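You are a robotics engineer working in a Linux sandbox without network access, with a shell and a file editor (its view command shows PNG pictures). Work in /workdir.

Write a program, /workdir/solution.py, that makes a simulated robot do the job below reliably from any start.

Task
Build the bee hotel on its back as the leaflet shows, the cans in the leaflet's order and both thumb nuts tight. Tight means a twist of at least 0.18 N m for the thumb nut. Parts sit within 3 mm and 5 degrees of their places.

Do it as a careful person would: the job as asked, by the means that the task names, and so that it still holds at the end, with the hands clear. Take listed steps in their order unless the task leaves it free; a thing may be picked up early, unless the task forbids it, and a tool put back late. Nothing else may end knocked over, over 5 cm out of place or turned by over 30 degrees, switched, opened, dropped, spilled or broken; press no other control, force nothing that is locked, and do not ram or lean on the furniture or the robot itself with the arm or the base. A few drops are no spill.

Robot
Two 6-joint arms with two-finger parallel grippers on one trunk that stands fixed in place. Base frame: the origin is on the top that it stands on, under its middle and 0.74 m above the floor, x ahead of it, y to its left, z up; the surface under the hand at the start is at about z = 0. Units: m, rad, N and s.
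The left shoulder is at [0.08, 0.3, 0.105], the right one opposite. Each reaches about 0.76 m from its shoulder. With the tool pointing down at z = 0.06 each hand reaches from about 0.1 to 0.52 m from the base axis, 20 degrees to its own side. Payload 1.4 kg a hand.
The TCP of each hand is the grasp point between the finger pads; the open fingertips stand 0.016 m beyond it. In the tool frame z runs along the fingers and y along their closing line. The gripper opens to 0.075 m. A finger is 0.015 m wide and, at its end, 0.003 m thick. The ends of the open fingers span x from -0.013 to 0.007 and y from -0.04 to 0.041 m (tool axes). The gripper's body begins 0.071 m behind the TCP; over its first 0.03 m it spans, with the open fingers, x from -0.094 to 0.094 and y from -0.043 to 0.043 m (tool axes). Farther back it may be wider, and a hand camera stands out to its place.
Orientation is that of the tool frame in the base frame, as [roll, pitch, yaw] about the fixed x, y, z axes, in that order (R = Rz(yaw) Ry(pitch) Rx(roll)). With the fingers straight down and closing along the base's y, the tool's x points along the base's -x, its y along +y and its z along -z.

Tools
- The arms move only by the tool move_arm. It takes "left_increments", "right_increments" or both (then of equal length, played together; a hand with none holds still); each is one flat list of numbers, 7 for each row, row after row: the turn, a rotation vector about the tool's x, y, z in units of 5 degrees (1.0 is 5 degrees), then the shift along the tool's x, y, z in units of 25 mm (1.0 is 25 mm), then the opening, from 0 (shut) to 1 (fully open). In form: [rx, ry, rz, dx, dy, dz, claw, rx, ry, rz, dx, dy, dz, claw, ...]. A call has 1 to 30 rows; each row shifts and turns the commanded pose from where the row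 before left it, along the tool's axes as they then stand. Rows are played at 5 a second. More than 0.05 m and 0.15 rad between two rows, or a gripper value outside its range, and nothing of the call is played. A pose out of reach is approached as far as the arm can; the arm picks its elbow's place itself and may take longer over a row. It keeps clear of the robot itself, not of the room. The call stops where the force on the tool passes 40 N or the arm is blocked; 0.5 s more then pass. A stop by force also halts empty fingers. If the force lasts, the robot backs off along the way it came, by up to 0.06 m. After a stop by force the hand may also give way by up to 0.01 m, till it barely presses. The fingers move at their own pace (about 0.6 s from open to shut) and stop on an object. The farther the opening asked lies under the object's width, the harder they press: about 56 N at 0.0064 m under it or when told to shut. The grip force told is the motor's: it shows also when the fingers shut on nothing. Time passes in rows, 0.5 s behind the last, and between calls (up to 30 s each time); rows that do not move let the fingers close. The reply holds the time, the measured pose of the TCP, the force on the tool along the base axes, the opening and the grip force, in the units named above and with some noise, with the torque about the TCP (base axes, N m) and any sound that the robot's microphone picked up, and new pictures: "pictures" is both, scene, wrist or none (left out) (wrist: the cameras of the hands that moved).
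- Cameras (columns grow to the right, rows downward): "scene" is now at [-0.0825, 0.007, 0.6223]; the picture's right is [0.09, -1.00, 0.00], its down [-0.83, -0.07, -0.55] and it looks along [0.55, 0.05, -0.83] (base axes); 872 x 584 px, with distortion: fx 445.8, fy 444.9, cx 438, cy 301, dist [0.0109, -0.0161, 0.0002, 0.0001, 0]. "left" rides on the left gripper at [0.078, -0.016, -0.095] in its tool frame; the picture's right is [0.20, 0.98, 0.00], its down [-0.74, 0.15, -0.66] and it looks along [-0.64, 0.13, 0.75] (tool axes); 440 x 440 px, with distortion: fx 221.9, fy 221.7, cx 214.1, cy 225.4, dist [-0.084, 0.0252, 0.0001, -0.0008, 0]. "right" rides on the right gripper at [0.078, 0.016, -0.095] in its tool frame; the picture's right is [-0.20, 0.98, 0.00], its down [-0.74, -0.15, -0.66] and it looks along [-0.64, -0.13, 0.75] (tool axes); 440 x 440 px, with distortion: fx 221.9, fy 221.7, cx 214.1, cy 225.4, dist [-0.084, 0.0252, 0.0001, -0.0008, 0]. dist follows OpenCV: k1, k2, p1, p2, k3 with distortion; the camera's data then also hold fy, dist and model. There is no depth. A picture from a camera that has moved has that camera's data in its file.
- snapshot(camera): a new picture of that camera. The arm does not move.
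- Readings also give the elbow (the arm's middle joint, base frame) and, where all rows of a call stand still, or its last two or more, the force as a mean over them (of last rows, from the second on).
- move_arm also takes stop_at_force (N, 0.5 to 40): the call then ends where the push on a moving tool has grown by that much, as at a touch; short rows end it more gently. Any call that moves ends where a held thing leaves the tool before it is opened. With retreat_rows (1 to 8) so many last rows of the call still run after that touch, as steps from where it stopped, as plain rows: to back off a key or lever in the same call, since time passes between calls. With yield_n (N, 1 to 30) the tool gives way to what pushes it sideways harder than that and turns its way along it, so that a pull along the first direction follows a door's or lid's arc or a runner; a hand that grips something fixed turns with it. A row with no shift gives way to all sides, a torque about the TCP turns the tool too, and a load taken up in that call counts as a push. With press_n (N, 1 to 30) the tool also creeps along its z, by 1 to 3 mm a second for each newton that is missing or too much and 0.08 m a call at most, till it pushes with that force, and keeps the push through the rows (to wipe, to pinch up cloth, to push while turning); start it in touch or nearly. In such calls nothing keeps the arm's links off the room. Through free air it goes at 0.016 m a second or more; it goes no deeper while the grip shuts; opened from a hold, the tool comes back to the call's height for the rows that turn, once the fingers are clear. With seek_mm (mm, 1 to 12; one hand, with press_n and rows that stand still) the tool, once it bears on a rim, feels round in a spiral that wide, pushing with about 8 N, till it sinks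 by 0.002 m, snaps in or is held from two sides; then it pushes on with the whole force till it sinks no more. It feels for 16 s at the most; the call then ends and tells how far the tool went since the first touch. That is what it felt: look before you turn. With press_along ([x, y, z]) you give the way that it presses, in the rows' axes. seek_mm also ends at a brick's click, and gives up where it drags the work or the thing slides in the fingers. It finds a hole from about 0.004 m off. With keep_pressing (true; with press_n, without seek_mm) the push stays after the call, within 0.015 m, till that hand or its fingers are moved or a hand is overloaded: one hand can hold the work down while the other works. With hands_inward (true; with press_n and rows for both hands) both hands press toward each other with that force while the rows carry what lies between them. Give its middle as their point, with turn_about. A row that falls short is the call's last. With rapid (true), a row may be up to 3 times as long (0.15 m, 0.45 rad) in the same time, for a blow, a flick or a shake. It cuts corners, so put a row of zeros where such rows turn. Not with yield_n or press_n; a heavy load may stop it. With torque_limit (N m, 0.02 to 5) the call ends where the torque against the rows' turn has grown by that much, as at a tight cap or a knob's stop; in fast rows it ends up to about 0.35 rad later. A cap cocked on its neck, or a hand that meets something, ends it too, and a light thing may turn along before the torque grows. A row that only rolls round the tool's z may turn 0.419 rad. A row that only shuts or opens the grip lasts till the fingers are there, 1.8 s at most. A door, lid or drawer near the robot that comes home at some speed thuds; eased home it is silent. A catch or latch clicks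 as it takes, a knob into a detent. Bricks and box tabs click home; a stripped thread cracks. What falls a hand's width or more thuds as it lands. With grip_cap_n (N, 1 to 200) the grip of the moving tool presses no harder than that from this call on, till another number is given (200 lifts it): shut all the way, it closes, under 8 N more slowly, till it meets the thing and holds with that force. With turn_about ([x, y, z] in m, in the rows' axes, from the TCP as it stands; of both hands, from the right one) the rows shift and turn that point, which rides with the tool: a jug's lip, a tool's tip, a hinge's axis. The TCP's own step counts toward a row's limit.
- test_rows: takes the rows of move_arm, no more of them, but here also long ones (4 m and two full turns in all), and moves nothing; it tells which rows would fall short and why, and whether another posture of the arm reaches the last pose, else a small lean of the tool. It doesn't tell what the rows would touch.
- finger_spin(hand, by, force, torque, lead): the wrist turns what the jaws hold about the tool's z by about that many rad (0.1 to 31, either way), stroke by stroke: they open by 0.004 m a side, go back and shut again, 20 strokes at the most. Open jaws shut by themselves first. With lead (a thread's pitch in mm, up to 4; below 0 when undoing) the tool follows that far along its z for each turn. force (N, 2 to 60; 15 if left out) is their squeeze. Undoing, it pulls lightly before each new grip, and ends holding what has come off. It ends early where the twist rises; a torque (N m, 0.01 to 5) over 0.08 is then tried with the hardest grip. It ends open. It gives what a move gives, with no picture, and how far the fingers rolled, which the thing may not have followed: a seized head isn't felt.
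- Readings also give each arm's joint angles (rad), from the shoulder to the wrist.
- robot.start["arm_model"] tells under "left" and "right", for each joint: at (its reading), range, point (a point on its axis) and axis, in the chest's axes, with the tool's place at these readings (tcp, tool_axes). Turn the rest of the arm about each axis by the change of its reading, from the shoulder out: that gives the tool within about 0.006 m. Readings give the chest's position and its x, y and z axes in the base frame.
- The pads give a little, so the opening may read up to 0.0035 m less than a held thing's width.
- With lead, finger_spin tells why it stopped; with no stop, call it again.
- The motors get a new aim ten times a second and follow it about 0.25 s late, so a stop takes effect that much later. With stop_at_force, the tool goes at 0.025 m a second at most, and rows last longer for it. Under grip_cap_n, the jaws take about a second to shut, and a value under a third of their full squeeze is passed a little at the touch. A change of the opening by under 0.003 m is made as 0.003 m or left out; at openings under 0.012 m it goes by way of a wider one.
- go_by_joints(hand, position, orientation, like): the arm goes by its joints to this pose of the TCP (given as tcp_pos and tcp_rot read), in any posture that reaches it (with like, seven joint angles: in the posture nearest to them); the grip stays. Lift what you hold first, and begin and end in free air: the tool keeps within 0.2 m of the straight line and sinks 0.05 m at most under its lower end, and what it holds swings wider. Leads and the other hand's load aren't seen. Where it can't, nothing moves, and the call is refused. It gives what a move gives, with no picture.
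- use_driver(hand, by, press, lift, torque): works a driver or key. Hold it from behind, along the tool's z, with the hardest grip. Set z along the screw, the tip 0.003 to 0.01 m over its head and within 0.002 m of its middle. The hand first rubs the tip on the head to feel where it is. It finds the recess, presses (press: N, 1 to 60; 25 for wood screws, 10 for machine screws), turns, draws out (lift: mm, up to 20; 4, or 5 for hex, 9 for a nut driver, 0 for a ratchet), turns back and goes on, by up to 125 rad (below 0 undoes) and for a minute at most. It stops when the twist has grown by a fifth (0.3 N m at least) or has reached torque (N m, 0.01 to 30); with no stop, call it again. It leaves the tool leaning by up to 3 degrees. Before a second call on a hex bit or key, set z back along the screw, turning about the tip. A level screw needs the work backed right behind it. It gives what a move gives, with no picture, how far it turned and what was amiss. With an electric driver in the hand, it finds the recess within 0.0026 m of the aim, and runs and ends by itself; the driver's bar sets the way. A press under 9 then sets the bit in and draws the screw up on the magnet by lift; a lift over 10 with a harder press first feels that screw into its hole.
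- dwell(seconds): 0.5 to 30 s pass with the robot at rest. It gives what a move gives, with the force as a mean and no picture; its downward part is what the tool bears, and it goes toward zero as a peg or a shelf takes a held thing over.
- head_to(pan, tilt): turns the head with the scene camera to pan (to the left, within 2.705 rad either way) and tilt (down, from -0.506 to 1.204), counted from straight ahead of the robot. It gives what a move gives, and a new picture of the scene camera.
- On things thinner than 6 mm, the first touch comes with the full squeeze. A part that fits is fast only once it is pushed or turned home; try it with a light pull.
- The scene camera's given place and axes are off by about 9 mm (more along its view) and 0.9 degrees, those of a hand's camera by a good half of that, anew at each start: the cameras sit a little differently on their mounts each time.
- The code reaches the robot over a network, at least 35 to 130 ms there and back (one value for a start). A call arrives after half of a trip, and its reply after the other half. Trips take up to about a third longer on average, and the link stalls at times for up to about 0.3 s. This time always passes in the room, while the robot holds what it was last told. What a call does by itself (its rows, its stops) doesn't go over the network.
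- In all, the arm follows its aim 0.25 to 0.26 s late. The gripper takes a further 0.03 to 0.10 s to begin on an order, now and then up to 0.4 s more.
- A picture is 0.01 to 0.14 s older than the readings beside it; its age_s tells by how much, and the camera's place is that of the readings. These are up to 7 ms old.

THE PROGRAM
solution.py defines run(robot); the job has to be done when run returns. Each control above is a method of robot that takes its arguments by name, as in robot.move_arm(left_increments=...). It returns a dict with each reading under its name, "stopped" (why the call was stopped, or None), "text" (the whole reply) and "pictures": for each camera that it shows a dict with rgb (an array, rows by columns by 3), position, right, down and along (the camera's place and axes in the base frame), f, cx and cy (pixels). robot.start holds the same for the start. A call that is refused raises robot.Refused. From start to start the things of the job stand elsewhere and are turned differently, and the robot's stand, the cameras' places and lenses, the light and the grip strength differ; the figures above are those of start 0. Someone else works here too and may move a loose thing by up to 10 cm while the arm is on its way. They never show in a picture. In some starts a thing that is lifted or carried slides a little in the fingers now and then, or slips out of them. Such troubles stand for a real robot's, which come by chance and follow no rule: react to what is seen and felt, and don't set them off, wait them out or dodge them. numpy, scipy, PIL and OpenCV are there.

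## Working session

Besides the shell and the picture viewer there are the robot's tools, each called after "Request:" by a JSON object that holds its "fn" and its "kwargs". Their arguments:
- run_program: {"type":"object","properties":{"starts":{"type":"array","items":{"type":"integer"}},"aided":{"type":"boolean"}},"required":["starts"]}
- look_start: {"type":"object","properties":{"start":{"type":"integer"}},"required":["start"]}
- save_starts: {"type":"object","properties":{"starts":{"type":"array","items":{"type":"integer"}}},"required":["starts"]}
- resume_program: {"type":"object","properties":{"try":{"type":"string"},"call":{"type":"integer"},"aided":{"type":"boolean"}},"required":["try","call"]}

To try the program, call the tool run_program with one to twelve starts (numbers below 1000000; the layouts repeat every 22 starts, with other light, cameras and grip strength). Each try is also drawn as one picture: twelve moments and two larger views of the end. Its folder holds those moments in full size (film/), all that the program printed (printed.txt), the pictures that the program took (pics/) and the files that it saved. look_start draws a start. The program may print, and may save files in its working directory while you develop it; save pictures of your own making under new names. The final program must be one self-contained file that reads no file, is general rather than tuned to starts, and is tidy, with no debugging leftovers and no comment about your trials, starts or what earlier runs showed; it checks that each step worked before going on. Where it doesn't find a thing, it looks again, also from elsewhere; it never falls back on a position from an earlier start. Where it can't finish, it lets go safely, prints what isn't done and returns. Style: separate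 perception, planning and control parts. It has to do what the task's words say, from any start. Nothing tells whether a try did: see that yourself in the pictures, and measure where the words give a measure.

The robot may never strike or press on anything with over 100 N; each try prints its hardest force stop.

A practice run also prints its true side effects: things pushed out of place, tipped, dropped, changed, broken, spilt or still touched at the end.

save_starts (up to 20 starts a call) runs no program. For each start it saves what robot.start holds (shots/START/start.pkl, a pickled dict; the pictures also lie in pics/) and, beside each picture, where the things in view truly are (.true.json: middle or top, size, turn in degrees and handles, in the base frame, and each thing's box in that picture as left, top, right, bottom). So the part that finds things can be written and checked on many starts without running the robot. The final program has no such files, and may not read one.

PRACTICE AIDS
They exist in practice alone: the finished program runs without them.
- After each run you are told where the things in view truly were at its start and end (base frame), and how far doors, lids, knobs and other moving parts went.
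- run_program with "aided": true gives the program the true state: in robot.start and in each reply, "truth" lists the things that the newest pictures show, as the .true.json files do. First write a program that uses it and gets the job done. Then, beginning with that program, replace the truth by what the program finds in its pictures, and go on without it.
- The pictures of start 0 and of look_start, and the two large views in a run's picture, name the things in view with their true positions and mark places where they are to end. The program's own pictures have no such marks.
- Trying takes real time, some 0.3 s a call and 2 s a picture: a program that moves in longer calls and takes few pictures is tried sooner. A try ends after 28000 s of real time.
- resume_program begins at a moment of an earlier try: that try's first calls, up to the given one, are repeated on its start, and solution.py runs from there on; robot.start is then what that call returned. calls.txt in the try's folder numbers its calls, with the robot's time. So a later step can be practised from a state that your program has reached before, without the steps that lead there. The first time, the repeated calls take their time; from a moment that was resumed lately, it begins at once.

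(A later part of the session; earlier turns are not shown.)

```bash
cd /workdir; cat src/f_world.py
```

```text
# ======================================================================================
# Perception: one Kalman filter holds where every thing, camera and hand truly is
# ======================================================================================

def spread(turns, shifts):
    """The covariance of a twist from its deviations, in degrees and mm."""
    return np.diag(np.r_[np.broadcast_to(turns, 3) * DEG, np.broadcast_to(shifts, 3)] ** 2)


class Belief:
    """The joint covariance of all estimates, each of which owns a slice of it."""

    def __init__(self):
        self.covariance = np.zeros((0, 0))
        self.owners = []

    def enrol(self, owner, covariance):
        span = slice(len(self.covariance), len(self.covariance) + len(covariance))
        self.covariance = np.pad(self.covariance, (0, len(covariance)))
        self.covariance[span, span] = covariance
        self.owners.append(owner)
        return span

    def reset(self, span, covariance):
        self.covariance[span], self.covariance[:, span] = 0, 0
        self.covariance[span, span] = covariance

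    def loosen(self, span, covariance):
        self.covariance[span, span] += covariance

    def fade(self, span, kept, deviations):
        """Keeps only a share of what is known about some estimates."""
        self.covariance[span] *= kept[:, None]
        self.covariance[:, span] *= kept
        self.loosen(span, np.diag((1 - kept ** 2) * deviations ** 2))

    def relative(self, origin, node):
        """The pose of node in origin's axes, and its twist for a change of each estimate."""
        if origin is None:
            return node.placed()
        (start, start_slopes), (end, end_slopes) = origin.placed(), node.placed()
        pose = inverse(start) @ end
        return pose, end_slopes - adjoint(inverse(pose)) @ start_slopes

    def doubt(self, slopes):
        return slopes @ self.covariance @ slopes.T

    def fuse(self, slopes, floor, information, pull):
        """Takes in a measurement of a twist, in information form; floor is its own further scatter."""
        link = self.covariance @ slopes.T
        gain = link @ np.linalg.inv(np.eye(len(floor)) + information @ (slopes @ link + floor))
        change = gain @ pull
        self.covariance -= gain @ information @ link.T
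        self.covariance = (self.covariance + self.covariance.T) / 2
        for owner in self.owners:
            owner.correct(change[owner.span])


class Node:
    """Something with an estimated pose in its parent's axes; no parent means the base frame."""

    def __init__(self, belief, parent, local, covariance):
        self.belief, self.parent, self.local = belief, parent, local
        self.span = belief.enrol(self, covariance)

    def correct(self, twist):
        self.local = twisted(self.local, twist)

    def pose(self):
        return self.parent.pose() @ self.local if self.parent else self.local

    def placed(self):
        """The pose in the base frame, and its twist for a change of each estimate."""
        pose, slopes = self.local, np.zeros((6, len(self.belief.covariance)))
        if self.parent:
            above, slopes = self.parent.placed()
            pose, slopes = above @ pose, adjoint(inverse(pose)) @ slopes
        slopes[:, self.span] += np.eye(6)
        return pose, slopes

    def put(self, parent, local, covariance):
        """Starts the estimate afresh."""
        self.parent, self.local = parent, local
        self.belief.reset(self.span, covariance)

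    def reframe(self, axes):
        """Keeps the estimate, but gives it for other axes, which ride with the old ones."""
        self.local, slopes, covariance = self.local @ axes, adjoint(inverse(axes)), self.belief.covariance
        covariance[self.span] = slopes @ covariance[self.span]
        covariance[:, self.span] = covariance[:, self.span] @ slopes.T

    def attach(self, parent):
        """Keeps the estimate, but lets it ride with another parent."""
        self.local, slopes = self.belief.relative(parent, self)
        self.parent, covariance = parent, self.belief.covariance
        covariance[self.span] = slopes @ covariance
        covariance[:, self.span] = covariance @ slopes.T


class Tool:
    """Where a hand truly is: its reading, plus the joints' offsets, sag and backlash."""

    MASSES = np.array([1.3, 1.0, 0.45, 0.4, 0.7])                       # kg, from the upper arm to the gripper
    SAG = np.array([0, 0.055, 0.03, 0.26, 0.45, 0]) * DEG               # per N m
    PLAY = np.array([0, 0, 0, 0.16, 0.05, 0]) * DEG                     # towards the load
    BACKLASH = np.array([0.15, 0.055, 0.03, 0.05, 0.12, 0.04]) * DEG    # against the last motion
    DRIFT = np.array([0.06, 0.08, 0.08, 0.12, 0.1, 0.1]) * DEG          # changes slowly with the posture
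    SLACK = np.array([0.04, 0.03, 0.03, 0.045, 0.045, 0.04]) * DEG      # new with each move
    JOLT = np.diag(np.r_[np.zeros(18), 0.1, 0.15, 0.15, 0.5, 0.3, 0.1, np.zeros(6)] * DEG) ** 2    # a rare jump in the drift

    def __init__(self, belief, linkage, root):
        self.belief, self.linkage, self.root = belief, linkage, root
        self.values = np.r_[np.zeros(6), self.SAG, self.PLAY, np.zeros(12)]
        offsets = np.array([0.8, 0.8, 0.8, 1.7, 1.5, 2.5]) * DEG
        self.span = belief.enrol(self, np.diag(np.r_[offsets, self.SAG * 0.4, self.PLAY * 0.6, self.DRIFT, self.SLACK] ** 2))
        self.reading, self.lag, self.opening = linkage.home, np.zeros(6), FULL_OPENING
        self.held, self.gap, self.known = None, 0.0, None

    def correct(self, change):
        self.values, self.known = self.values + change, None

    def follow(self, read_pose, opening):
        """Takes in a new reading."""
        reading = self.linkage.solve(read_pose)[0]
        step = reading - self.reading
        kept = np.repeat(np.exp(-np.abs(step).max() / np.array([0.6, 0.004])), 6)
        self.values[-12:] *= kept
        self.belief.fade(slice(self.span.stop - 12, self.span.stop), kept, np.r_[self.DRIFT, self.SLACK])
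        self.lag = np.clip(self.lag - step, -self.BACKLASH, self.BACKLASH)
        self.reading, self.opening, self.known = reading, opening, None

    def torques(self, joints, links=1.0):
        """What the weights of the links and of the load do to each joint, in N m."""
        tool, (pivots, axes) = self.linkage.forward(joints), self.linkage.hinges(joints)
        on_tool = np.array([(-30, 0, -90, 1), (0, 0, 25, 1)]) @ np.swapaxes(tool[..., :3, :], -1, -2)
        centres = np.concatenate([(pivots[..., 1:3, :] + pivots[..., 2:4, :]) / 2, pivots[..., 4:, :], on_tool], -2)
        masses = np.r_[links * self.MASSES, self.load()] * np.triu(np.ones((6, 6)), -1)
        arms = masses @ centres - masses.sum(1)[:, None] * pivots
        return (np.cross(arms, -0.00981 * UP) * axes).sum(-1)

    def load(self):
        return self.held.kind.mass if self.held else 0.0

    def features(self, joints):
        torques = self.torques(joints)
        ones = np.ones_like(torques)
        return np.stack([ones, torques, np.tanh(torques / 0.05), ones, ones], -2)

    def error(self, joints):
        """What the joints truly stand beyond their readings."""
        return (self.features(joints) * self.values.reshape(5, 6)).sum(-2) + self.lag

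    def joints(self):
        return self.reading + self.error(self.reading)

    def joints_for(self, poses):
        """The true joints for each true pose of the tool, and how far their readings stay within range."""
        joints, margin = self.linkage.solve(inverse(self.root.pose()) @ poses)
        readings = joints - self.error(joints)
        spare = np.minimum(readings - self.linkage.low, self.linkage.high - readings).min(-1)
        return joints, np.where(margin > -1, spare, -1)

    def pose_at(self, joints):
        return self.root.pose() @ self.linkage.forward(joints)

    def pose(self):
        return self.placed()[0]

    def placed(self):
        if self.known is None:
            joints = self.joints()
            own = self.linkage.jacobian(joints) @ np.hstack([np.diag(row) for row in self.features(self.reading)])
            self.known = self.linkage.forward(joints), own
        (local, own), (above, slopes) = self.known, self.root.placed()
        slopes = adjoint(inverse(local)) @ slopes
        slopes[:, self.span] += own
        return above @ local, slopes
```

```bash
cd /workdir; cat src/g_scene.py
```

```text
# ======================================================================================
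# Perception: the things on the table, kept up to date from every picture
# ======================================================================================

TABLE_AREA = (-20, 650, -750, 850)
PICTURE_FLOOR = spread(0.06, 0.15)


def read_pose(reply, hand):
    rotation = Rotation.from_euler("xyz", reply[f"{hand}_tcp_rot"]).as_matrix()
    return pose_of(rotation, np.array(reply[f"{hand}_tcp_pos"]) * 1000)


class Thing(Node):
    def __init__(self, belief, kind, parent, local, covariance):
        super().__init__(belief, parent, local, covariance)
        self.kind, self.fitted, self.has_fallen, self.propped = kind, False, False, False

    def top(self):
        return apply(self.pose(), self.kind.height * UP)

    def faces(self, point):
        """Whether the end that belongs at the top is the one nearer to a point."""
        return bool(apply(inverse(self.pose() @ self.kind.standing), point)[2] > self.kind.upright.height / 2)

    def at_pinch(self, covariance):
        """A held thing's covariance, from one that is given at the fingertips in the tool's axes."""
        slopes = adjoint(inverse(self.local) @ pose_of(None, 10 * UP))
        return slopes @ covariance @ slopes.T

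    def leeway(self):
        """The covariance of a small, unnoticed move: in the fingers, in its seat or over the table."""
        if isinstance(self.parent, Tool):
            return self.at_pinch(spread((0.1, 3, 0.1), (1.5, 0.1, 2)))
        if self.parent:
            return spread((1.5, 1.5, 0.7 if self.kind.period else 0.01), (1, 1, 2.5))
        return spread(3, 4) if self.propped else spread((0.01, 0.01, 2 if self.kind.period else 0.01), (4, 4, 0.01))

    def lineage(self):
        """What stands on the table and carries this thing, what is between them, and the thing itself."""
        return [*self.parent.lineage(), self] if isinstance(self.parent, Thing) else [self]

    def sunk(self):
        """How deep it stands in its holder."""
        return max(0.0, self.parent.top()[2] - self.pose()[2, 3]) if isinstance(self.parent, Thing) else 0.0


@dataclass
class Sighting:
    kind: Kind
    colour: float
    fit: Fit
    pose: np.ndarray    # in the base frame

    @property
    def merit(self):
        """By how much it passes the limits for its kind."""
        colour, edges = self.colour - self.kind.least[0], self.fit.score - self.kind.least[1]
        return min(colour + edges, 0.1 + 2 * min(colour, edges))


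class World:
    """All that the robot believes about itself and the things."""

    def __init__(self, start):
        self.belief = belief = Belief()
        trunk = Node(belief, None, pose_of(turn([0, -1.1 * DEG, 0]), -2.7 * UP), spread((0.4, 0.7, 0.01), (0.05, 0.05, 3)))
        self.head = Node(belief, None, View("scene", start["pictures"]["scene"]).read_pose, spread(0.05, 0.3))
        self.head_angles = start["head pan, tilt"]
        self.cameras = {"scene": Node(belief, self.head, np.eye(4), spread(0.7, 7))}
        self.tools, self.links, self.tints = {}, {}, {}
        self.things, self.lost, self.mirages = [], [], []
        self.mounts = {hand: inverse(read_pose(start, hand)) @ View(hand, start["pictures"][hand]).read_pose for hand in HANDS}
        for hand, mount in self.mounts.items():
            tool = Tool(belief, Linkage(start, hand), Node(belief, trunk, np.eye(4), spread(0.1, 3)))
            self.tools[hand], self.links[hand] = tool, arm_solids(tool.linkage)
            self.cameras[hand] = Node(belief, tool, mount, spread(0.4, 4.5))

    def take(self, reply):
        """Takes in the readings of a reply, and gives its pictures."""
        for hand, tool in self.tools.items():
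            if f"{hand}_tcp_pos" in reply:
                tool.follow(read_pose(reply, hand), reply[f"{hand}_gripper_width"] * 1000)
        views = {camera: View(camera, picture) for camera, picture in (reply.get("pictures") or {}).items()}
        if "scene" in views and np.abs(views["scene"].read_pose - self.head.local)[:3, :3].max() > 0.02:
            self.head.put(None, views["scene"].read_pose, spread(0.08, 0.5))
        return views

    def is_at_rest(self, view):
        """Whether the camera that took a picture stands where its arm was last read."""
        if view.camera == "scene":
            return True
        tool = self.tools[view.camera]
        twist = twist_between(tool.linkage.forward(tool.reading) @ self.mounts[view.camera], view.read_pose)
        return np.linalg.norm(twist[:3]) < 0.5 * DEG and np.linalg.norm(twist[3:]) < 2.5

    def all_of(self, kind):
        return [thing for thing in self.things if thing.kind.upright is kind]

    def one(self, kind):
        return next(iter(self.all_of(kind)), None)

    def missing(self):
        kinds = dict.fromkeys([*ON_THE_TABLE, *(part.kind.upright for part in self.lost)])
        return [kind for kind in kinds if len(self.all_of(kind)) < kind.count]

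    def obstacles(self, without=()):
        """The solids that stand on the table, each with its pose."""
        standing = [thing for thing in self.things if thing not in without and not isinstance(thing.parent, Tool)]
        return ([(solid, np.eye(4)) for solid in FIXTURES]
                + [(solid, thing.pose()) for thing in standing for solid in thing.kind.shape.solids])

    def blockers(self, camera, without=()):
        """What may hide a thing from a camera: (solid, its pose in the camera's axes, margin)."""
        to_camera = inverse(self.cameras[camera].pose())
        blockers = [(solid, to_camera, 3) for solid in FIXTURES]
        for hand, tool in self.tools.items():
            gripper, pose = gripper_solids(round(tool.opening)), to_camera @ tool.pose()
            if hand == camera:
                blockers += [(solid, pose, 1.2) for solid in gripper[:-1]]
            else:
                frames = to_camera @ tool.root.pose() @ tool.linkage.frames(tool.joints())
                blockers += [(solid, pose, 8) for solid in gripper]
                blockers += [(solid, frames[link], 8) for link, solid in self.links[hand]]
        for thing in self.things:
            if thing not in without:
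                pose = to_camera @ thing.pose()
                blockers += [(solid, pose, -0.2) for solid in thing.kind.shape.solids]
        return blockers

    def fuse(self, origin, node, fit, floor=PICTURE_FLOOR):
        expected, slopes = self.belief.relative(origin, node)
        self.belief.fuse(slopes, floor, fit.information, fit.information @ twist_between(expected, fit.pose) + fit.pull)

    def constrain(self, origin, node, pose, covariance):
        """Takes in what is known without a picture about the pose of node in origin's axes."""
        information = np.linalg.inv(covariance)
        self.fuse(origin, node, Fit(pose, information, np.zeros(6), 1.0, 0.0, 0), np.zeros((6, 6)))

    def grasp(self, hand, part):
        """The fingers have shut on a part: it rides with the tool now, square between them."""
        tool = self.tools[hand]
        part.attach(tool)
        tool.held, tool.gap, part.propped = part, part.kind.width, False
        self.belief.loosen(part.span, part.at_pinch(spread((1.2, 1.0, 2.0 if part.kind.period else 0.01), (0.6, 1.5, 0.4))))
        grip = inverse(part.local)
        across = unit(grip[:3, 1] * (1, 1, 0))
        x, y, heading = min(part.kind.holds, key=lambda hold: np.linalg.norm(hold[:2] - grip[:2, 3]))
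        if part.kind.period:
            face = np.array([-math.sin(heading), math.cos(heading), 0])
            across = face * np.sign(face @ across)
        squared = turn(np.cross(grip[:3, 1], across)) @ grip[:3, :3]
        grip = pose_of(squared, grip[:3, 3] - across * (across @ (grip[:3, 3] - (x, y, 0))))
        slopes = adjoint(inverse(grip))
        information = slopes.T @ np.diag(1 / np.array([0.5 * DEG, 1e3, 0.3 * DEG if part.kind.period else 1e3, 1e3, 0.5, 1e3]) ** 2) @ slopes
        self.fuse(tool, part, Fit(inverse(grip), information, np.zeros(6), 1.0, 0.0, 0))

    def release(self, hand, owner):
        tool = self.tools[hand]
        part, tool.held = tool.held, None
        part.attach(owner)
        self.belief.loosen(part.span, spread((0.7, 0.7, 0.5 if part.kind.period else 0.01), (0.8, 0.8, 1.5)))

    def lose(self, part):
        """A part has gone, nobody knows where."""
        self.things.remove(part)
        self.lost.append(part)
        part.has_fallen = True
        if isinstance(part.parent, Tool):
            part.parent.held = None
        part.attach(None)

    def count_as_righted(self, part):
        """From now on a fallen part that a hand holds is to be set down with a quarter turn towards standing."""
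        options, fingers = part.kind.turns() @ part.kind.quarter, part.local[2, :3]
        part.reframe(options[np.argmin(options[:, :3, 2] @ fingers)])
        part.kind = part.kind.righted

    def sink(self, nut, depth):
        """A nut has been turned, and should have gone so far down its stud."""
        nut.local = shifted(nut.local, -depth * UP)
        self.belief.loosen(nut.span, spread(0.01, (0.01, 0.01, 0.05 + 0.25 * depth)))

    def settle(self, part, local=None):
        """A part stands flat in its seat, or else on the table."""
        if local is None:
            local = level_pose(*part.local[:2, 3], 0, yaw_of(part.local))
            self.constrain(None, part, local, spread((0.05, 0.05, 100), (100, 100, 0.15)))
        else:
            self.constrain(part.parent, part, local,
                           spread((0.3, 0.3, 0.6 if part.kind.period else 100), (*[part.kind.lead_in / 2] * 2, 0.3)))

    def touch(self, part, owner, point, height):
        """A point of a held part has met something at this height in its owner's axes."""
        self.belief.loosen(part.span, 0.5 * part.leeway())
        pose, slopes = self.belief.relative(owner, part)
        slope = np.r_[np.cross(point, pose[2, :3]), pose[2, :3]] / 0.7
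        miss = (height - apply(pose, point)[2]) / 0.7
        self.belief.fuse(slopes, np.zeros((6, 6)), np.outer(slope, slope), slope * miss)

    def see_fingers(self, view):
        """Learns from its fingers where a hand's camera sits."""
        camera, tool = self.cameras[view.camera], self.tools[view.camera]
        expected, slopes = self.belief.relative(camera, tool)
        floor = spread(0.15, 0.8)
        fit = best_fit(view, finger_shape(view.camera, tool.opening), expected, self.belief.doubt(slopes) + floor, [])
        note("fingers", view, fit)  #dev
        if fit and fit.score > 0.6 and fit.surprise < 30:
            self.fuse(camera, tool, fit, floor)

    def see(self, view, thing, leeways=()):
        """Fits a thing near where it is believed, with more and more leeway if need be. None if it is out of sight."""
        camera, tool, shape = self.cameras[view.camera], self.tools.get(view.camera), thing.kind.shape
        expected, slopes = self.belief.relative(camera, thing)
        floor = PICTURE_FLOOR * (100 if thing.kind is LEAFLET else 1)
        prior, blockers = self.belief.doubt(slopes) + floor, self.blockers(view.camera, [thing])
        fit, granted = best_fit(view, shape, expected, prior, blockers), 0
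        if fit is None:
            return None
        note(thing, view, fit, expected)  #dev
        least = min(0.85 * thing.kind.least[1], 0.47)
        jolt = slopes[:, tool.span] @ tool.JOLT @ slopes[:, tool.span].T if tool else 0
        for leeway in leeways:
            if fit.count >= 30 and (fit.score < (least if thing.parent else 0.62) or fit.surprise > 20):
                looser = best_fit(view, shape, expected, prior + jolt + leeway ** 2 * thing.leeway(), blockers, 30)
                note(thing, view, looser, expected, "loose", leeway)  #dev
                gain = max(0.1, 1.4 / math.sqrt(fit.count)) if thing.parent or fit.score >= least else 0.1
                if looser and looser.score > max(least + 0.03, fit.score + (gain if fit.surprise < 25 else -0.01)):
                    fit, granted = looser, leeway
        if fit.score < least or fit.surprise > 40:
            return False if fit.count >= 30 else None
        if granted:
            self.belief.loosen(thing.span, granted ** 2 * thing.leeway())
            if tool and thing.parent is not tool:
                self.belief.loosen(tool.span, tool.JOLT)
        self.fuse(camera, thing, fit, floor)
        return not (tool and thing.has_fallen and not thing.parent and self.turn_round(view, thing))

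    def turn_round(self, view, part):
        """Swaps the ends of a part on the table if the view shows it the other way round; gives whether it does."""
        forms = [part.kind.upright, *FALLEN.get(part.kind.upright, ())]
        if len(forms) < 3 or not part.kind.shape.rods or part.kind.upright is NUT or self.shows_top(view, part) in (None, part.faces(self.cameras[view.camera].pose()[:3, 3])):
            return False
        part.reframe(level_pose(0, 0, 0, math.pi))
        part.kind = forms[2 - forms.index(part.kind)]
        return True

    def shows_top(self, view, part):
        """Whether the end of a round part that faces the camera has the holes of its top; None if that is unclear."""
        kind, camera = part.kind.upright, self.cameras[view.camera].pose()
        pose, height = inverse(camera) @ part.pose() @ part.kind.standing, kind.height * part.faces(camera[:3, 3])
        face = apply(pose, at_height([circle(share * kind.width / 2, 16) for share in (0.05, 0.15, 0.3, 0.45, 0.6)], height))
        facing = unit(inverse(pose)[:3, 3] - height * UP)[2] * (1 if height else -1)
        if facing < 0.3 or not (view.shows(face) & in_sight(face, self.blockers(view.camera, [part]))).all():
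            return None
        contrast = np.ptp(np.percentile(sample(view.tints, view.project(face))[:, 0], (8, 70)))
        note("ends", part.kind.name, bool(height), facing, contrast)  #dev
        return True if contrast > 0.3 else False if contrast < 0.16 else None

    def see_all(self, view, closely=()):
        """Refines the things on the table, and some others; gives for each whether it is where it is believed."""
        eye, overview = self.cameras[view.camera].pose()[:3, 3], view.camera == "scene"
        standing = [thing for thing in self.things if thing.parent is None
                    and (overview or thing in closely or np.linalg.norm(thing.top() - eye) < 420)]
        standing.sort(key=lambda thing: -thing.kind.shape.solids[0].radius * (thing.kind is not LEAFLET) - 999 * (thing.kind is FRAME))
        return {thing: self.see(view, thing, (1, 3) if thing in closely else (1,) if overview or thing.kind is FRAME else ())
                for thing in dict.fromkeys([*standing, *closely])}

    def whole_shape(self, kind, thing=None):
        """The shape with what stands in it: now, or at first if the thing is yet to be found."""
        if thing:
            riders = [(other.kind.shape, inverse(thing.pose()) @ other.pose()) for other in self.things if thing in other.lineage()[:-1]]
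        else:
            riders = [(part.shape, pose_of(None, place)) for part, place in kind.contents]
        return kind.shape.with_contents(riders) if riders else kind.shape

    def search_in(self, view, without=(), **options):
        """A search by colours, if this or an earlier picture of its camera has shown the table's colour."""
        search = Search(view, self.cameras[view.camera].pose(), self.blockers(view.camera, without), **options)
        if view.table_tint is None:
            tint = search.table_tint()
            view.table_tint = self.tints[view.camera] = self.tints.get(view.camera) if tint is None else np.float32(tint)
        return None if view.table_tint is None else search

    def sightings(self, view, kind, thing=None, area=TABLE_AREA):
        """Where a kind of thing seems to stand in a view, best first, leaving out places that are taken."""
        own = [other for other in self.things if thing in other.lineage()]
        search, shape, found = self.search_in(view, own), self.whole_shape(kind, thing), []
        if not search:
            return found
        camera, slopes = self.cameras[view.camera].placed()
        yaws = (-0.6, 0.6) if kind is LEAFLET else (0, kind.period)
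        lateral = spread((0.3, 1, 3), (10, 10, 2)) if kind is LEAFLET else spread((0.3, 0.3, 3 if kind.period else 0.01), (4, 4, 0.5))
        for colour, pose in search.candidates(shape, np.eye(4), yaws, area, kind.count + 3):
            if colour > 0.7 * kind.least[0] and self.is_free(shape, pose, own):
                expected = inverse(camera) @ pose
                prior = lateral + self.belief.doubt(adjoint(inverse(expected)) @ slopes) * np.outer(*[[1, 1, 0, 0, 0, 1]] * 2)
                fit = best_fit(view, shape, expected, prior, search.blockers)
                if fit:
                    found.append(Sighting(kind, colour, fit, camera @ fit.pose))
        note("sightings", view, kind, found)  #dev
        return sorted(found, key=lambda sighting: -sighting.merit)

    def is_free(self, shape, pose, without=()):
        """Whether a shape at this pose keeps out of the other things."""
        cores = apply(pose, [solid.centre for solid in shape.solids]) * (1, 1, 0) + 5 * UP
        others = [(solid, np.eye(4)) for solid in FIXTURES[:2]]
        others += [(solid, thing.pose()) for thing in self.things if thing not in without and thing.kind is not LEAFLET
                   for solid in thing.kind.shape.solids]
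        return all(solid.distance(apply(inverse(place), cores)).min() > 6 for solid, place in others)

    def enter(self, kind, pose, thing=None):
        """Enters a new thing or a lost one, or the new place of a known one."""
        propped = lean_of(pose) > 5 * DEG or pose[2, 3] > 6
        doubt = spread(3, 4) if propped else spread((0.05, 0.05, 3 if kind.period else 0.01), (8, 8, 0.15))
        pose = pose if propped else level_pose(*pose[:2, 3], 0, yaw_of(pose))
        thing = thing or next((part for part in self.lost if part.kind.upright is kind.upright), None)
        if thing in self.lost:
            self.lost.remove(thing)
            self.things.append(thing)
        if thing:
            thing.kind, thing.propped = kind, propped
            thing.put(None, pose, doubt)
        else:
            thing = Thing(self.belief, kind, None, pose, doubt)
            self.things += [thing] + [Thing(self.belief, part, thing, pose_of(None, place), spread(0.4, 0.4))
                                      for part, place in kind.contents]
        return thing

    def adopt(self, view, sighting, thing=None):
        """Enters a sighting on the table, and ties it to the camera that has made it."""
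        kind = sighting.kind
        thing = self.enter(kind, level_pose(*sighting.pose[:2, 3], 0, yaw_of(sighting.pose)), thing)
        sheet = spread((0, 1, 0), (0, 0, 2)) * (kind is LEAFLET)
        self.belief.loosen(thing.span, spread((0, 0, 10 if kind.period else 0), (29, 29, 0)) + sheet)
        note("adopt", view, thing, sighting)  #dev
        self.fuse(self.cameras[view.camera], thing, sighting.fit, spread(0.5, 1.5))

    def is_mirage(self, sighting):
        return any(kind is sighting.kind and np.linalg.norm(place - sighting.pose[:3, 3]) < 15 for kind, place in self.mirages)

    def discover(self, view, least_merit):
        """Adds the missing things that a view shows well enough."""
        for kind in self.missing():
            forms = [kind, *FALLEN[kind]] if any(part.kind.upright is kind for part in self.lost) else [kind]
            sightings = [sighting for form in forms for sighting in self.sightings(view, form)]
            for sighting in sorted(sightings, key=lambda sighting: -sighting.merit):
                if (sighting.merit > least_merit and len(self.all_of(kind)) < kind.count
                        and self.is_free(sighting.kind.shape, sighting.pose) and not self.is_mirage(sighting)):
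                    self.adopt(view, sighting)

    def trace(self, searches, part):
        """Looks in several views for a lost part: in its holder, and near where it has gone, also on other things."""
        (x, y), relief, upright = part.pose()[:2, 3], Relief(self.obstacles()), part.kind.upright
        taken = [other.pose()[:3, 3] for other in self.all_of(upright)]
        homes = [holder.pose() @ pose_of(None, place) for holder in self.things for kind, place in holder.kind.contents if kind is upright]
        options = [(upright, home) for home in homes if all(np.linalg.norm(home[:3, 3] - place) > 10 for place in taken)]
        for kind in (upright, *FALLEN[upright]):
            tilts, area = (60 * DEG, 0 if kind.shape.rods else 50 * DEG), (x - 200, x + 200, y - 200, y + 200)
            options += [(kind, pose) for pose in propped_poses(searches, kind.shape, relief, tilts, area, 4)]
        found = []
        for kind, pose in options:
            fit, pose = joint_fit(searches, kind.shape, pose)
            colour = np.mean([search.colour_scores(kind.shape, pose[None]) for search in searches])
            found += [Sighting(kind, colour, fit, pose)] if fit and lean_of(pose) < 50 * DEG else []
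        found = sorted((sighting for sighting in found if not self.is_mirage(sighting)), key=lambda sighting: -sighting.merit)
        note("trace", searches, found, part)  #dev
        if found and found[0].merit > -0.15:
            self.enter(found[0].kind, found[0].pose, part)

    def find_again(self, view, thing, reach):
        """Searches round the place where a thing has last been."""
        x, y = thing.pose()[:2, 3]
        found = self.sightings(view, thing.kind, thing, (x - reach, x + reach, y - reach, y + reach))
        if found and found[0].merit > 0:
            self.adopt(view, found[0], thing)
        return bool(found and found[0].merit > 0)

    def can_order(self, view):
        """The cans' colours from left to right as the leaflet draws them, if this view shows that."""
        search = Search(view, self.cameras[view.camera].pose(), self.blockers(view.camera, [self.one(LEAFLET)]))
        for area in ((75, 138, 18, 52), (130, 185, 106, 142)):
            places = grid(*area, 1.0).reshape(-1, 2)
            pixels, visible = search.visible(apply(self.one(LEAFLET).pose(), on_leaflet(places)))
            red, green, blue = np.log(sample(view.image, pixels) + 6).T
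            marks = {"red": red - np.maximum(green, blue), "yellow": np.minimum(red, green) - blue, "blue": blue - red}
            if visible.all():
                middles = {}
                for colour, mark in marks.items():
                    best = np.argsort(-mark)[:25]
                    middles[colour] = np.median(places[best, 0])
                order = sorted(middles, key=lambda colour: -middles[colour])
                gaps = -np.diff([middles[colour] for colour in order])
                note("order", view, middles)  #dev
                if gaps.min() > 8 and gaps.max() < 22:
                    return order
        return None
```

```bash
cd /workdir; cat src/h_plan.py
```

```text
# ======================================================================================
# Planning: room round the things, grips and routes
# ======================================================================================

class Stuck(Exception):
    """The job cannot go on."""


class Setback(Exception):
    """A step has failed, and has to be planned afresh."""


@functools.lru_cache(maxsize=None)
def gripper_skin(opening):
    """Points on the fingertips, and on the rest of the hand."""
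    solids = gripper_solids(opening)
    return skin(solids[:2], 6), np.vstack([skin(solids[2:4], 13), skin(solids[4::2], 18), skin(solids[5:6], 25)])


@functools.lru_cache(maxsize=None)
def thing_skin(kind):
    points = skin(kind.shape.solids, float(np.clip(np.ptp(kind.shape.corners(), axis=0).max() / 12, 6, 9)))
    return points[points[:, 2] < 0.3 * kind.height + 6] if kind.period else points


class Room(Relief):
    """The heights of all that stands on the table, each grown sideways by several margins."""

    MARGINS = np.array([0, 1, 2, 3, 5, 8, 12, 18])

    def __init__(self, world, without=()):
        super().__init__(world.obstacles(without))
        layers = [self.heights]
        for step in np.diff(self.MARGINS):
            layers.append(cv2.dilate(layers[-1], cv2.getStructuringElement(cv2.MORPH_ELLIPSE, (2 * step + 1,) * 2)))
        self.layers = np.stack(layers, -1).reshape(-1, len(layers))

    def around(self, poses, points, upward=1.0):
        """For each pose, the margin that its points keep; upward scales the margin from below. -1 if they touch."""
        points = apply_each(poses, points).astype(np.float32)
        cells = self.cells(points)
        heights = self.layers[cells[..., 0] * self.SIZE[1] + cells[..., 1]]
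        kept = ((points[..., 2:] - heights).min(-2) >= upward * self.MARGINS).sum(-1)
        return np.r_[-1, self.MARGINS][kept]

    def headroom(self, kind, pose, margin):
        """How far a part has to rise from a pose until it has this margin all round."""
        rises = np.arange(0, 130, 2.0)
        poses = np.array([shifted(pose, (rise + 1) * UP) for rise in rises])
        return rises[np.argmax(self.around(poses, thing_skin(kind), 0.0) >= margin)]

    def for_hand(self, poses, opening, upward=1.0):
        tips, body = gripper_skin(round(opening))
        return self.around(poses, tips, upward), self.around(poses, body)


def hand_pose(place, heading, pitch):
    """The fingers point down, leaning by pitch towards the heading, which the camera faces too."""
    return pose_of(turn([0, 0, heading]) @ turn([0, -pitch, 0]) @ np.diag([-1.0, 1, -1]), place)


def grip_on(kind, hold, pitch):
    """The tool in a thing's axes, with the fingertips as deep as its kind takes."""
    x, y, heading = hold
    pinch = 5.0 if kind.depth < 13 else 7.0
    height = kind.height - kind.depth + pinch * math.cos(pitch) + 7.5 * abs(math.sin(pitch))
    return hand_pose((x, y, height), heading, pitch) @ pose_of(None, (pinch - FINGERTIP) * UP)


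def approach_opening(kind):
    return min(FULL_OPENING, kind.width + 12)


def pads_on(kind):
    """Where the fingers meet a part, in the tool's axes."""
    return np.array([(0, -kind.width / 2, 10), (0, kind.width / 2, 10)])


def release_opening(width):
    return width + 5.5


@dataclass(eq=False)
class Seat:
    """Where a part belongs, and how far it goes down from the rim to get there. No owner means the table."""
    owner: Thing
    local: np.ndarray
    depth: float = 0.0
    part: Thing = None
    turns: float = 0.0      # how far a nut has been screwed on
    tight: bool = False

    def pose(self):
        return self.owner.pose() @ self.local if self.owner else self.local


@dataclass(eq=False)
class Move:
    hand: str
    grip: np.ndarray    # the tool in the part's axes
    cost: float
    part: Thing = None
    seat: Seat = None


class Planner:
    PITCHES = np.array([-48, -42, -36, -24, -12, 0, 6, 12, 18, 24, 30, 35, 42, 48, 58]) * DEG
    SPARE = 0.025       # the least distance of a joint from its limits
    FAIR = 6.0          # a move that costs more is worth a change of grip

    def __init__(self, world):
        self.world, self.failed, self.dice = world, [], np.random.default_rng(0)
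        self.wrists = {hand: [(link, skin([solid], 25)) for link, solid in world.links[hand][-2:]] for hand in HANDS}

    def costs(self, room, hand, poses, opening, rise):
        """What it costs to work with the tool at each pose and to leave it straight up; infinite where it cannot."""
        tool, costs = self.world.tools[hand], np.full(poses.shape[:-2], np.inf)
        levels, spare = tool.joints_for(np.stack([poses, level_pose(0, 0, rise) @ poses]))
        joints, spare = levels[0], spare.min(0)
        reached = spare > self.SPARE
        if reached.any():
            tips, body = room.for_hand(poses[reached], opening, 0.0)
            crowding = np.interp(tips, (0, 1, 3, 5), (12, 5, 1, 0)) + np.interp(body, (3, 8, 12, 18), (8, 2, 0.5, 0))
            costs[reached] = np.where((tips < 0) | (body < 3), np.inf, crowding) + np.interp(
                spare[reached], (self.SPARE, 0.06, 0.12), (3, 0.7, 0)) + 0.15 * joints[reached, 5] ** 2
            gaps = np.minimum(*(self.elbow_room(hand, level[reached], opening) for level in levels))
            gaps = np.where(self.wrist_room(room, hand, joints[reached]) < 8, -np.inf, gaps)
            costs[reached] += np.where(gaps < -2, np.inf, np.interp(gaps, (-2, 6, 15, 25), (10, 4, 1.2, 0)))
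        return costs

    def wrist_room(self, room, hand, joints):
        """For each posture, the margin that forearm and wrist keep from the things."""
        tool = self.world.tools[hand]
        frames = tool.root.pose() @ tool.linkage.frames(joints)
        return np.min([room.around(frames[:, link], points) for link, points in self.wrists[hand]], 0)

    def elbow_room(self, hand, joints, opening):
        """For each posture, how far gripper and wrist stay from where the robot would stop them to spare its own body."""
        own, other = (self.world.tools[arm].linkage for arm in (hand, other_hand(hand)))
        tools, pivots = own.forward(joints), own.hinges(joints)[0]
        points = guard_points(hand, opening) @ tools[:, :3, :3].transpose(0, 2, 1) + tools[:, None, :3, 3]
        zones = [*BODY_ZONES, (pivots[:, None, 1], pivots[:, None, 2], 63),
                 (*other.hinges(self.parked(other_hand(hand)))[0][1:3], 88)]
        gaps = [distance_to_segment(points, start, end).min(1) - radius for start, end, radius in zones]
        gaps += [distance_to_segment(pivots[:, 3:], start, end).min(1) - radius - 45 for start, end, radius in BODY_ZONES]
        return np.min(gaps, 0)

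    def grips(self, kind):
        """All grips, by hold and pitch, and then by the turns that leave the part the same."""
        grips = np.array([grip_on(kind, hold, pitch) for hold in kind.holds for pitch in self.PITCHES])
        return kind.turns() @ grips[:, None]

    def pick_costs(self, room, kind, pose, sunk=0.0):
        """For each hand, the cost of each grip."""
        poses = pose @ self.grips(kind)
        slant = (poses[..., 2, 1] / 0.2) ** 2
        return {hand: self.costs(room, hand, poses, approach_opening(kind), max(sunk + 8, 22)) + slant for hand in HANDS}

    def righting_costs(self, room, kind):
        """For each hand and grip, what it costs to set a fallen part down here and there, turned towards standing."""
        stops = np.array([shifted(stop.pose(), 1.5 * UP) for stop in self.table_seats(room, kind.righted)[:30]])
        grips = inverse(kind.quarter) @ self.grips(kind)[:, :1]
        poses, fit = (stops[:, None] @ kind.righted.turns()).reshape(-1, 4, 4) @ grips, grips[:, 0, 2, 2] < -0.5
        costs = {hand: np.full(poses.shape[:2], np.inf) for hand in HANDS}
        for hand in HANDS:
            costs[hand][fit] = self.costs(room, hand, poses[fit], release_opening(kind.width), 20)
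        return costs

    def place_costs(self, room, kind, seat):
        if kind.righted and seat.owner:
            return self.righting_costs(room, kind)
        rise = room.headroom(kind, seat.pose(), 4) + 6
        poses = shifted(seat.pose(), 1.5 * UP) @ self.grips(kind)
        return {hand: self.with_twist(kind, self.costs(room, hand, poses, release_opening(kind.width), rise)) for hand in HANDS}

    @staticmethod
    def with_twist(kind, costs):
        """The costs by turn, for a part that has to be turned on clockwise from there."""
        return np.max([np.roll(costs, steps, -1) for steps in range(round(kind.twist / TURN_STEP) + 1)], 0)

    def distrust(self, part, hand):
        """An extra cost for the grips that are like one that has failed on this part."""
        grips, costs = self.grips(part.kind), 0.0
        for move in self.failed:
            if move.part is part and move.hand == hand:
                cosines = ((grips[..., :3, :3] * move.grip[:3, :3]).sum((-1, -2)) - 1) / 2
                costs = costs + 0.5 + 4 * np.exp(8 * (cosines - 1))
        return costs

    def best_move(self, kind, picks, places):
        """The hand and the grip that suit both ends of a move best."""
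        leaning = np.tile((self.PITCHES / (20 * DEG)) ** 2, len(kind.holds))
        totals = np.array([picks[hand] + (places[hand].min(1) + leaning)[:, None] for hand in HANDS])
        hand, *grip = np.unravel_index(totals.argmin(), totals.shape)
        return Move(HANDS[hand], self.grips(kind)[tuple(grip)], totals.min())

    def table_seats(self, room, kind):
        """Free places between the arms, where a part can change hands."""
        yaws = np.arange(0, kind.period - 0.1, 30 * DEG) if kind.period else [0.0]
        poses = level_poses([(*place, yaw) for place in grid(110, 410, -220, 260, 20).reshape(-1, 2) for yaw in yaws])
        kept = room.around(level_pose(0, 0, 1) @ poses, thing_skin(kind), 0.0)
        free = self.dice.permutation(np.flatnonzero(kept >= 18))
        return [Seat(None, poses[index]) for index in free[:120]]

    def onward(self, room, kind, stop, places):
        """The cost of taking a part from a stop on the table to its seat."""
        return self.best_move(kind, self.pick_costs(room, kind, stop.pose()), places).cost

    def next_move(self, parts, seats):
        """Shares the parts out among the seats, and gives the next move: straight there, or by way of the table."""
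        kind, room = parts[0].kind, Room(self.world)
        picks = [{hand: costs + self.distrust(part, hand)
                  for hand, costs in self.pick_costs(room, kind, part.pose(), part.sunk()).items()} for part in parts]
        places = [self.place_costs(room, kind, seat) for seat in seats]
        moves = [[self.best_move(kind, pick, place) for place in places] for pick in picks]
        costs = np.array([[min(move.cost, 30) for move in row] for row in moves])
        pairs = sorted(zip(*linear_sum_assignment(costs ** 2)), key=lambda pair: (costs[pair] > self.FAIR, -costs[pair]))
        for i, j in pairs:
            best = replace(moves[i][j], part=parts[i], seat=seats[j])
            if best.cost > self.FAIR:
                for stop in self.table_seats(Room(self.world, [parts[i]]), kind):
                    first = self.best_move(kind, picks[i], self.pick_costs(room, kind, stop.pose()))
                    if first.cost + 3 < best.cost:
                        cost = first.cost + 3 + self.onward(room, kind, stop, places[j])
                        best = replace(first, cost=cost, part=parts[i], seat=stop) if cost < best.cost else best
            if best.cost < np.inf:
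                return best
        raise Setback(f"no hand can bring the {kind.name} to its place")

    def stop_for(self, hand, seat):
        """A place on the table for the held part, from which it can go on to its seat."""
        room, kind = Room(self.world), self.world.tools[hand].held.kind
        places, stops = self.place_costs(room, kind, seat), self.table_seats(room, kind)
        costs = [self.turn_at(room, hand, stop)[1] + min(self.onward(room, kind, stop, places), 50) for stop in stops]
        if min(costs, default=np.inf) == np.inf:
            raise Stuck(f"there is no place to put the {kind.name} down")
        return stops[np.argmin(costs)]

    def turn_at(self, room, hand, seat):
        """The turn of the held part in its seat that suits the hand best."""
        tool = self.world.tools[hand]
        kind, turns = tool.held.kind, tool.held.kind.turns()
        poses = shifted(seat.pose(), 4 * UP) @ turns @ inverse(tool.held.local)
        rise = room.headroom(kind, seat.pose(), 4) + 1
        costs = self.with_twist(kind, self.costs(room, hand, poses, release_opening(tool.gap) - 2, rise))
        return turns[costs.argmin()], costs.min()

    def sweep(self, nut, widest):
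        """The best way to turn a nut: a hand, its grip, and the headings at which a stroke begins and ends."""
        room, best, least = Room(self.world, [nut]), None, np.inf
        poses = level_pose(*nut.pose()[:2, 3], WALL + ROOF_THICKNESS) @ self.grips(NUT)
        for hand in HANDS:
            costs = self.costs(room, hand, poses, approach_opening(NUT), THREAD + 18)
            for steps in range(2, 1 + round(widest / TURN_STEP)):
                totals = (np.max([np.roll(costs, step, -1) for step in range(steps + 1)], 0)
                          + (self.PITCHES[:, None] / (20 * DEG)) ** 2 + 24 / steps)
                pitch, first = np.unravel_index(totals.argmin(), totals.shape)
                if totals.min() < least:
                    grip = grip_on(NUT, NUT.holds[0], self.PITCHES[pitch])
                    best, least = (hand, grip, first * TURN_STEP, (first - steps) * TURN_STEP), totals.min()
        if best is None:
            raise Stuck("no hand can turn the thumb nut")
        return best

    def reachable(self, hand, pose, pivot):
        """Joints for a pose, leaned outwards about a point of the tool as little as the arm needs; None if that fails."""
        tool, point = self.world.tools[hand], apply(pose, pivot)
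        axis = np.cross(unit((pose[:3, 3] - tool.linkage.base) * (1, 1, 0)), UP)
        leaned = np.tile(pose, (31, 1, 1))
        leaned[:, :3, :3] = Rotation.from_rotvec(np.outer(np.arange(31) * 1.5 * DEG, axis)).as_matrix() @ pose[:3, :3]
        leaned[:, :3, 3] = point - leaned[:, :3, :3] @ pivot
        joints, spare = tool.joints_for(leaned)
        return joints[np.argmax(spare > 0.02)] if (spare > 0.02).any() else None

    def lowest_point(self, hand):
        """The middle of the held part's foot, or of the fingertips, in the tool's axes."""
        part = self.world.tools[hand].held
        return part.local[:3, 3] if part else FINGERTIP * UP

    def leg_cost(self, room, hand, start, end):
        """The length of a straight move of the joints, plus a toll wherever it comes close to something."""
        tool = self.world.tools[hand]
        length = np.abs((end - start) * (420, 350, 300, 200, 150, 90)).max()
        postures = np.linspace(start, end, 2 + int(length / 6))
        poses = tool.pose_at(postures)
        kept = np.min([*room.for_hand(poses, tool.opening), self.wrist_room(room, hand, postures),
                       self.elbow_room(hand, postures, tool.opening) + 3], 0)
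        if tool.held:
            kept = np.minimum(kept, room.around(poses @ tool.held.local, thing_skin(tool.held.kind)))
        return length + np.interp(kept, (-1, 0, 3, 8, 12, 18), (3000, 500, 120, 30, 8, 0)).sum()

    def route(self, room, hand, goal):
        """Joint postures that lead from where the arm is to the goal, round and over the things."""
        tool, pivot = self.world.tools[hand], self.lowest_point(hand)

        def detours(joints):
            pose = tool.pose_at(joints)
            inward = unit((tool.linkage.base - pose[:3, 3]) * (1, 1, 0))
            room_inward = max(0.0, np.linalg.norm((tool.linkage.base - pose[:3, 3])[:2]) - 230)
            moves = [(up, min(back, room_inward)) for up, back in ((25, 0), (50, 0), (80, 0), (115, 0), (50, 50), (90, 70), (130, 140))]
            vias = [self.reachable(hand, shifted(pose, up * UP + back * inward), pivot) for up, back in moves]
            return [(0.0, joints)] + [(self.leg_cost(room, hand, joints, via), via) for via in vias if via is not None]

        start, best, least = tool.joints(), None, np.inf
        if self.leg_cost(room, hand, start, goal) < 60:
            return [goal]
        pairs = sorted(itertools.product(detours(start), detours(goal)), key=lambda pair: pair[0][0] + pair[1][0])
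        for (first_cost, first), (last_cost, last) in pairs:
            if first_cost + last_cost + 300 * abs(first[0] - last[0]) < least:
                cost = first_cost + last_cost + self.leg_cost(room, hand, first, last)
                if cost < least:
                    best, least = [first, last, goal], cost
        note("route", hand, least)  #dev
        return best

    def parked(self, hand):
        """A posture that is out of the other arm's way and out of the scene camera's view."""
        linkage, heading = self.world.tools[hand].linkage, (65 if hand == "left" else -65) * DEG
        place = linkage.base + (230 * math.cos(heading), 230 * math.sin(heading), 175)
        return linkage.solve(hand_pose(place, heading, 0))[0]

    def viewpoint(self, room, hand, point, roll=0.0, distance=130.0):
        """Joints from which the hand's camera sees a point beyond the fingertips, with the wrist rolled; None if none."""
        tool = self.world.tools[hand]
        heading = math.atan2(*(point - tool.linkage.base)[1::-1])
        options = list(itertools.product((0, 12, 24, 36, -15, -30), (-60, -25, 10, -110), (1.0, 1.3, 0.8), (0, -0.4, 0.4)))
        poses = np.array([pose_of(turn([0, 0, heading]) @ turn([0, -lean * DEG, 0]), point)
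                          @ hand_pose((0, 0, 0), roll + extra, 0) @ pose_of(None, (-ahead, 0, -distance * scale))
                          for lean, ahead, scale, extra in options])
        joints, spare = tool.joints_for(poses)
        kept = np.min([*room.for_hand(level_pose(0, 0, -15) @ poses, tool.opening), self.elbow_room(hand, joints, tool.opening)], 0)
        good = (spare > 0.04) & (kept >= 18)
        return joints[good.argmax()] if good.any() else None
```

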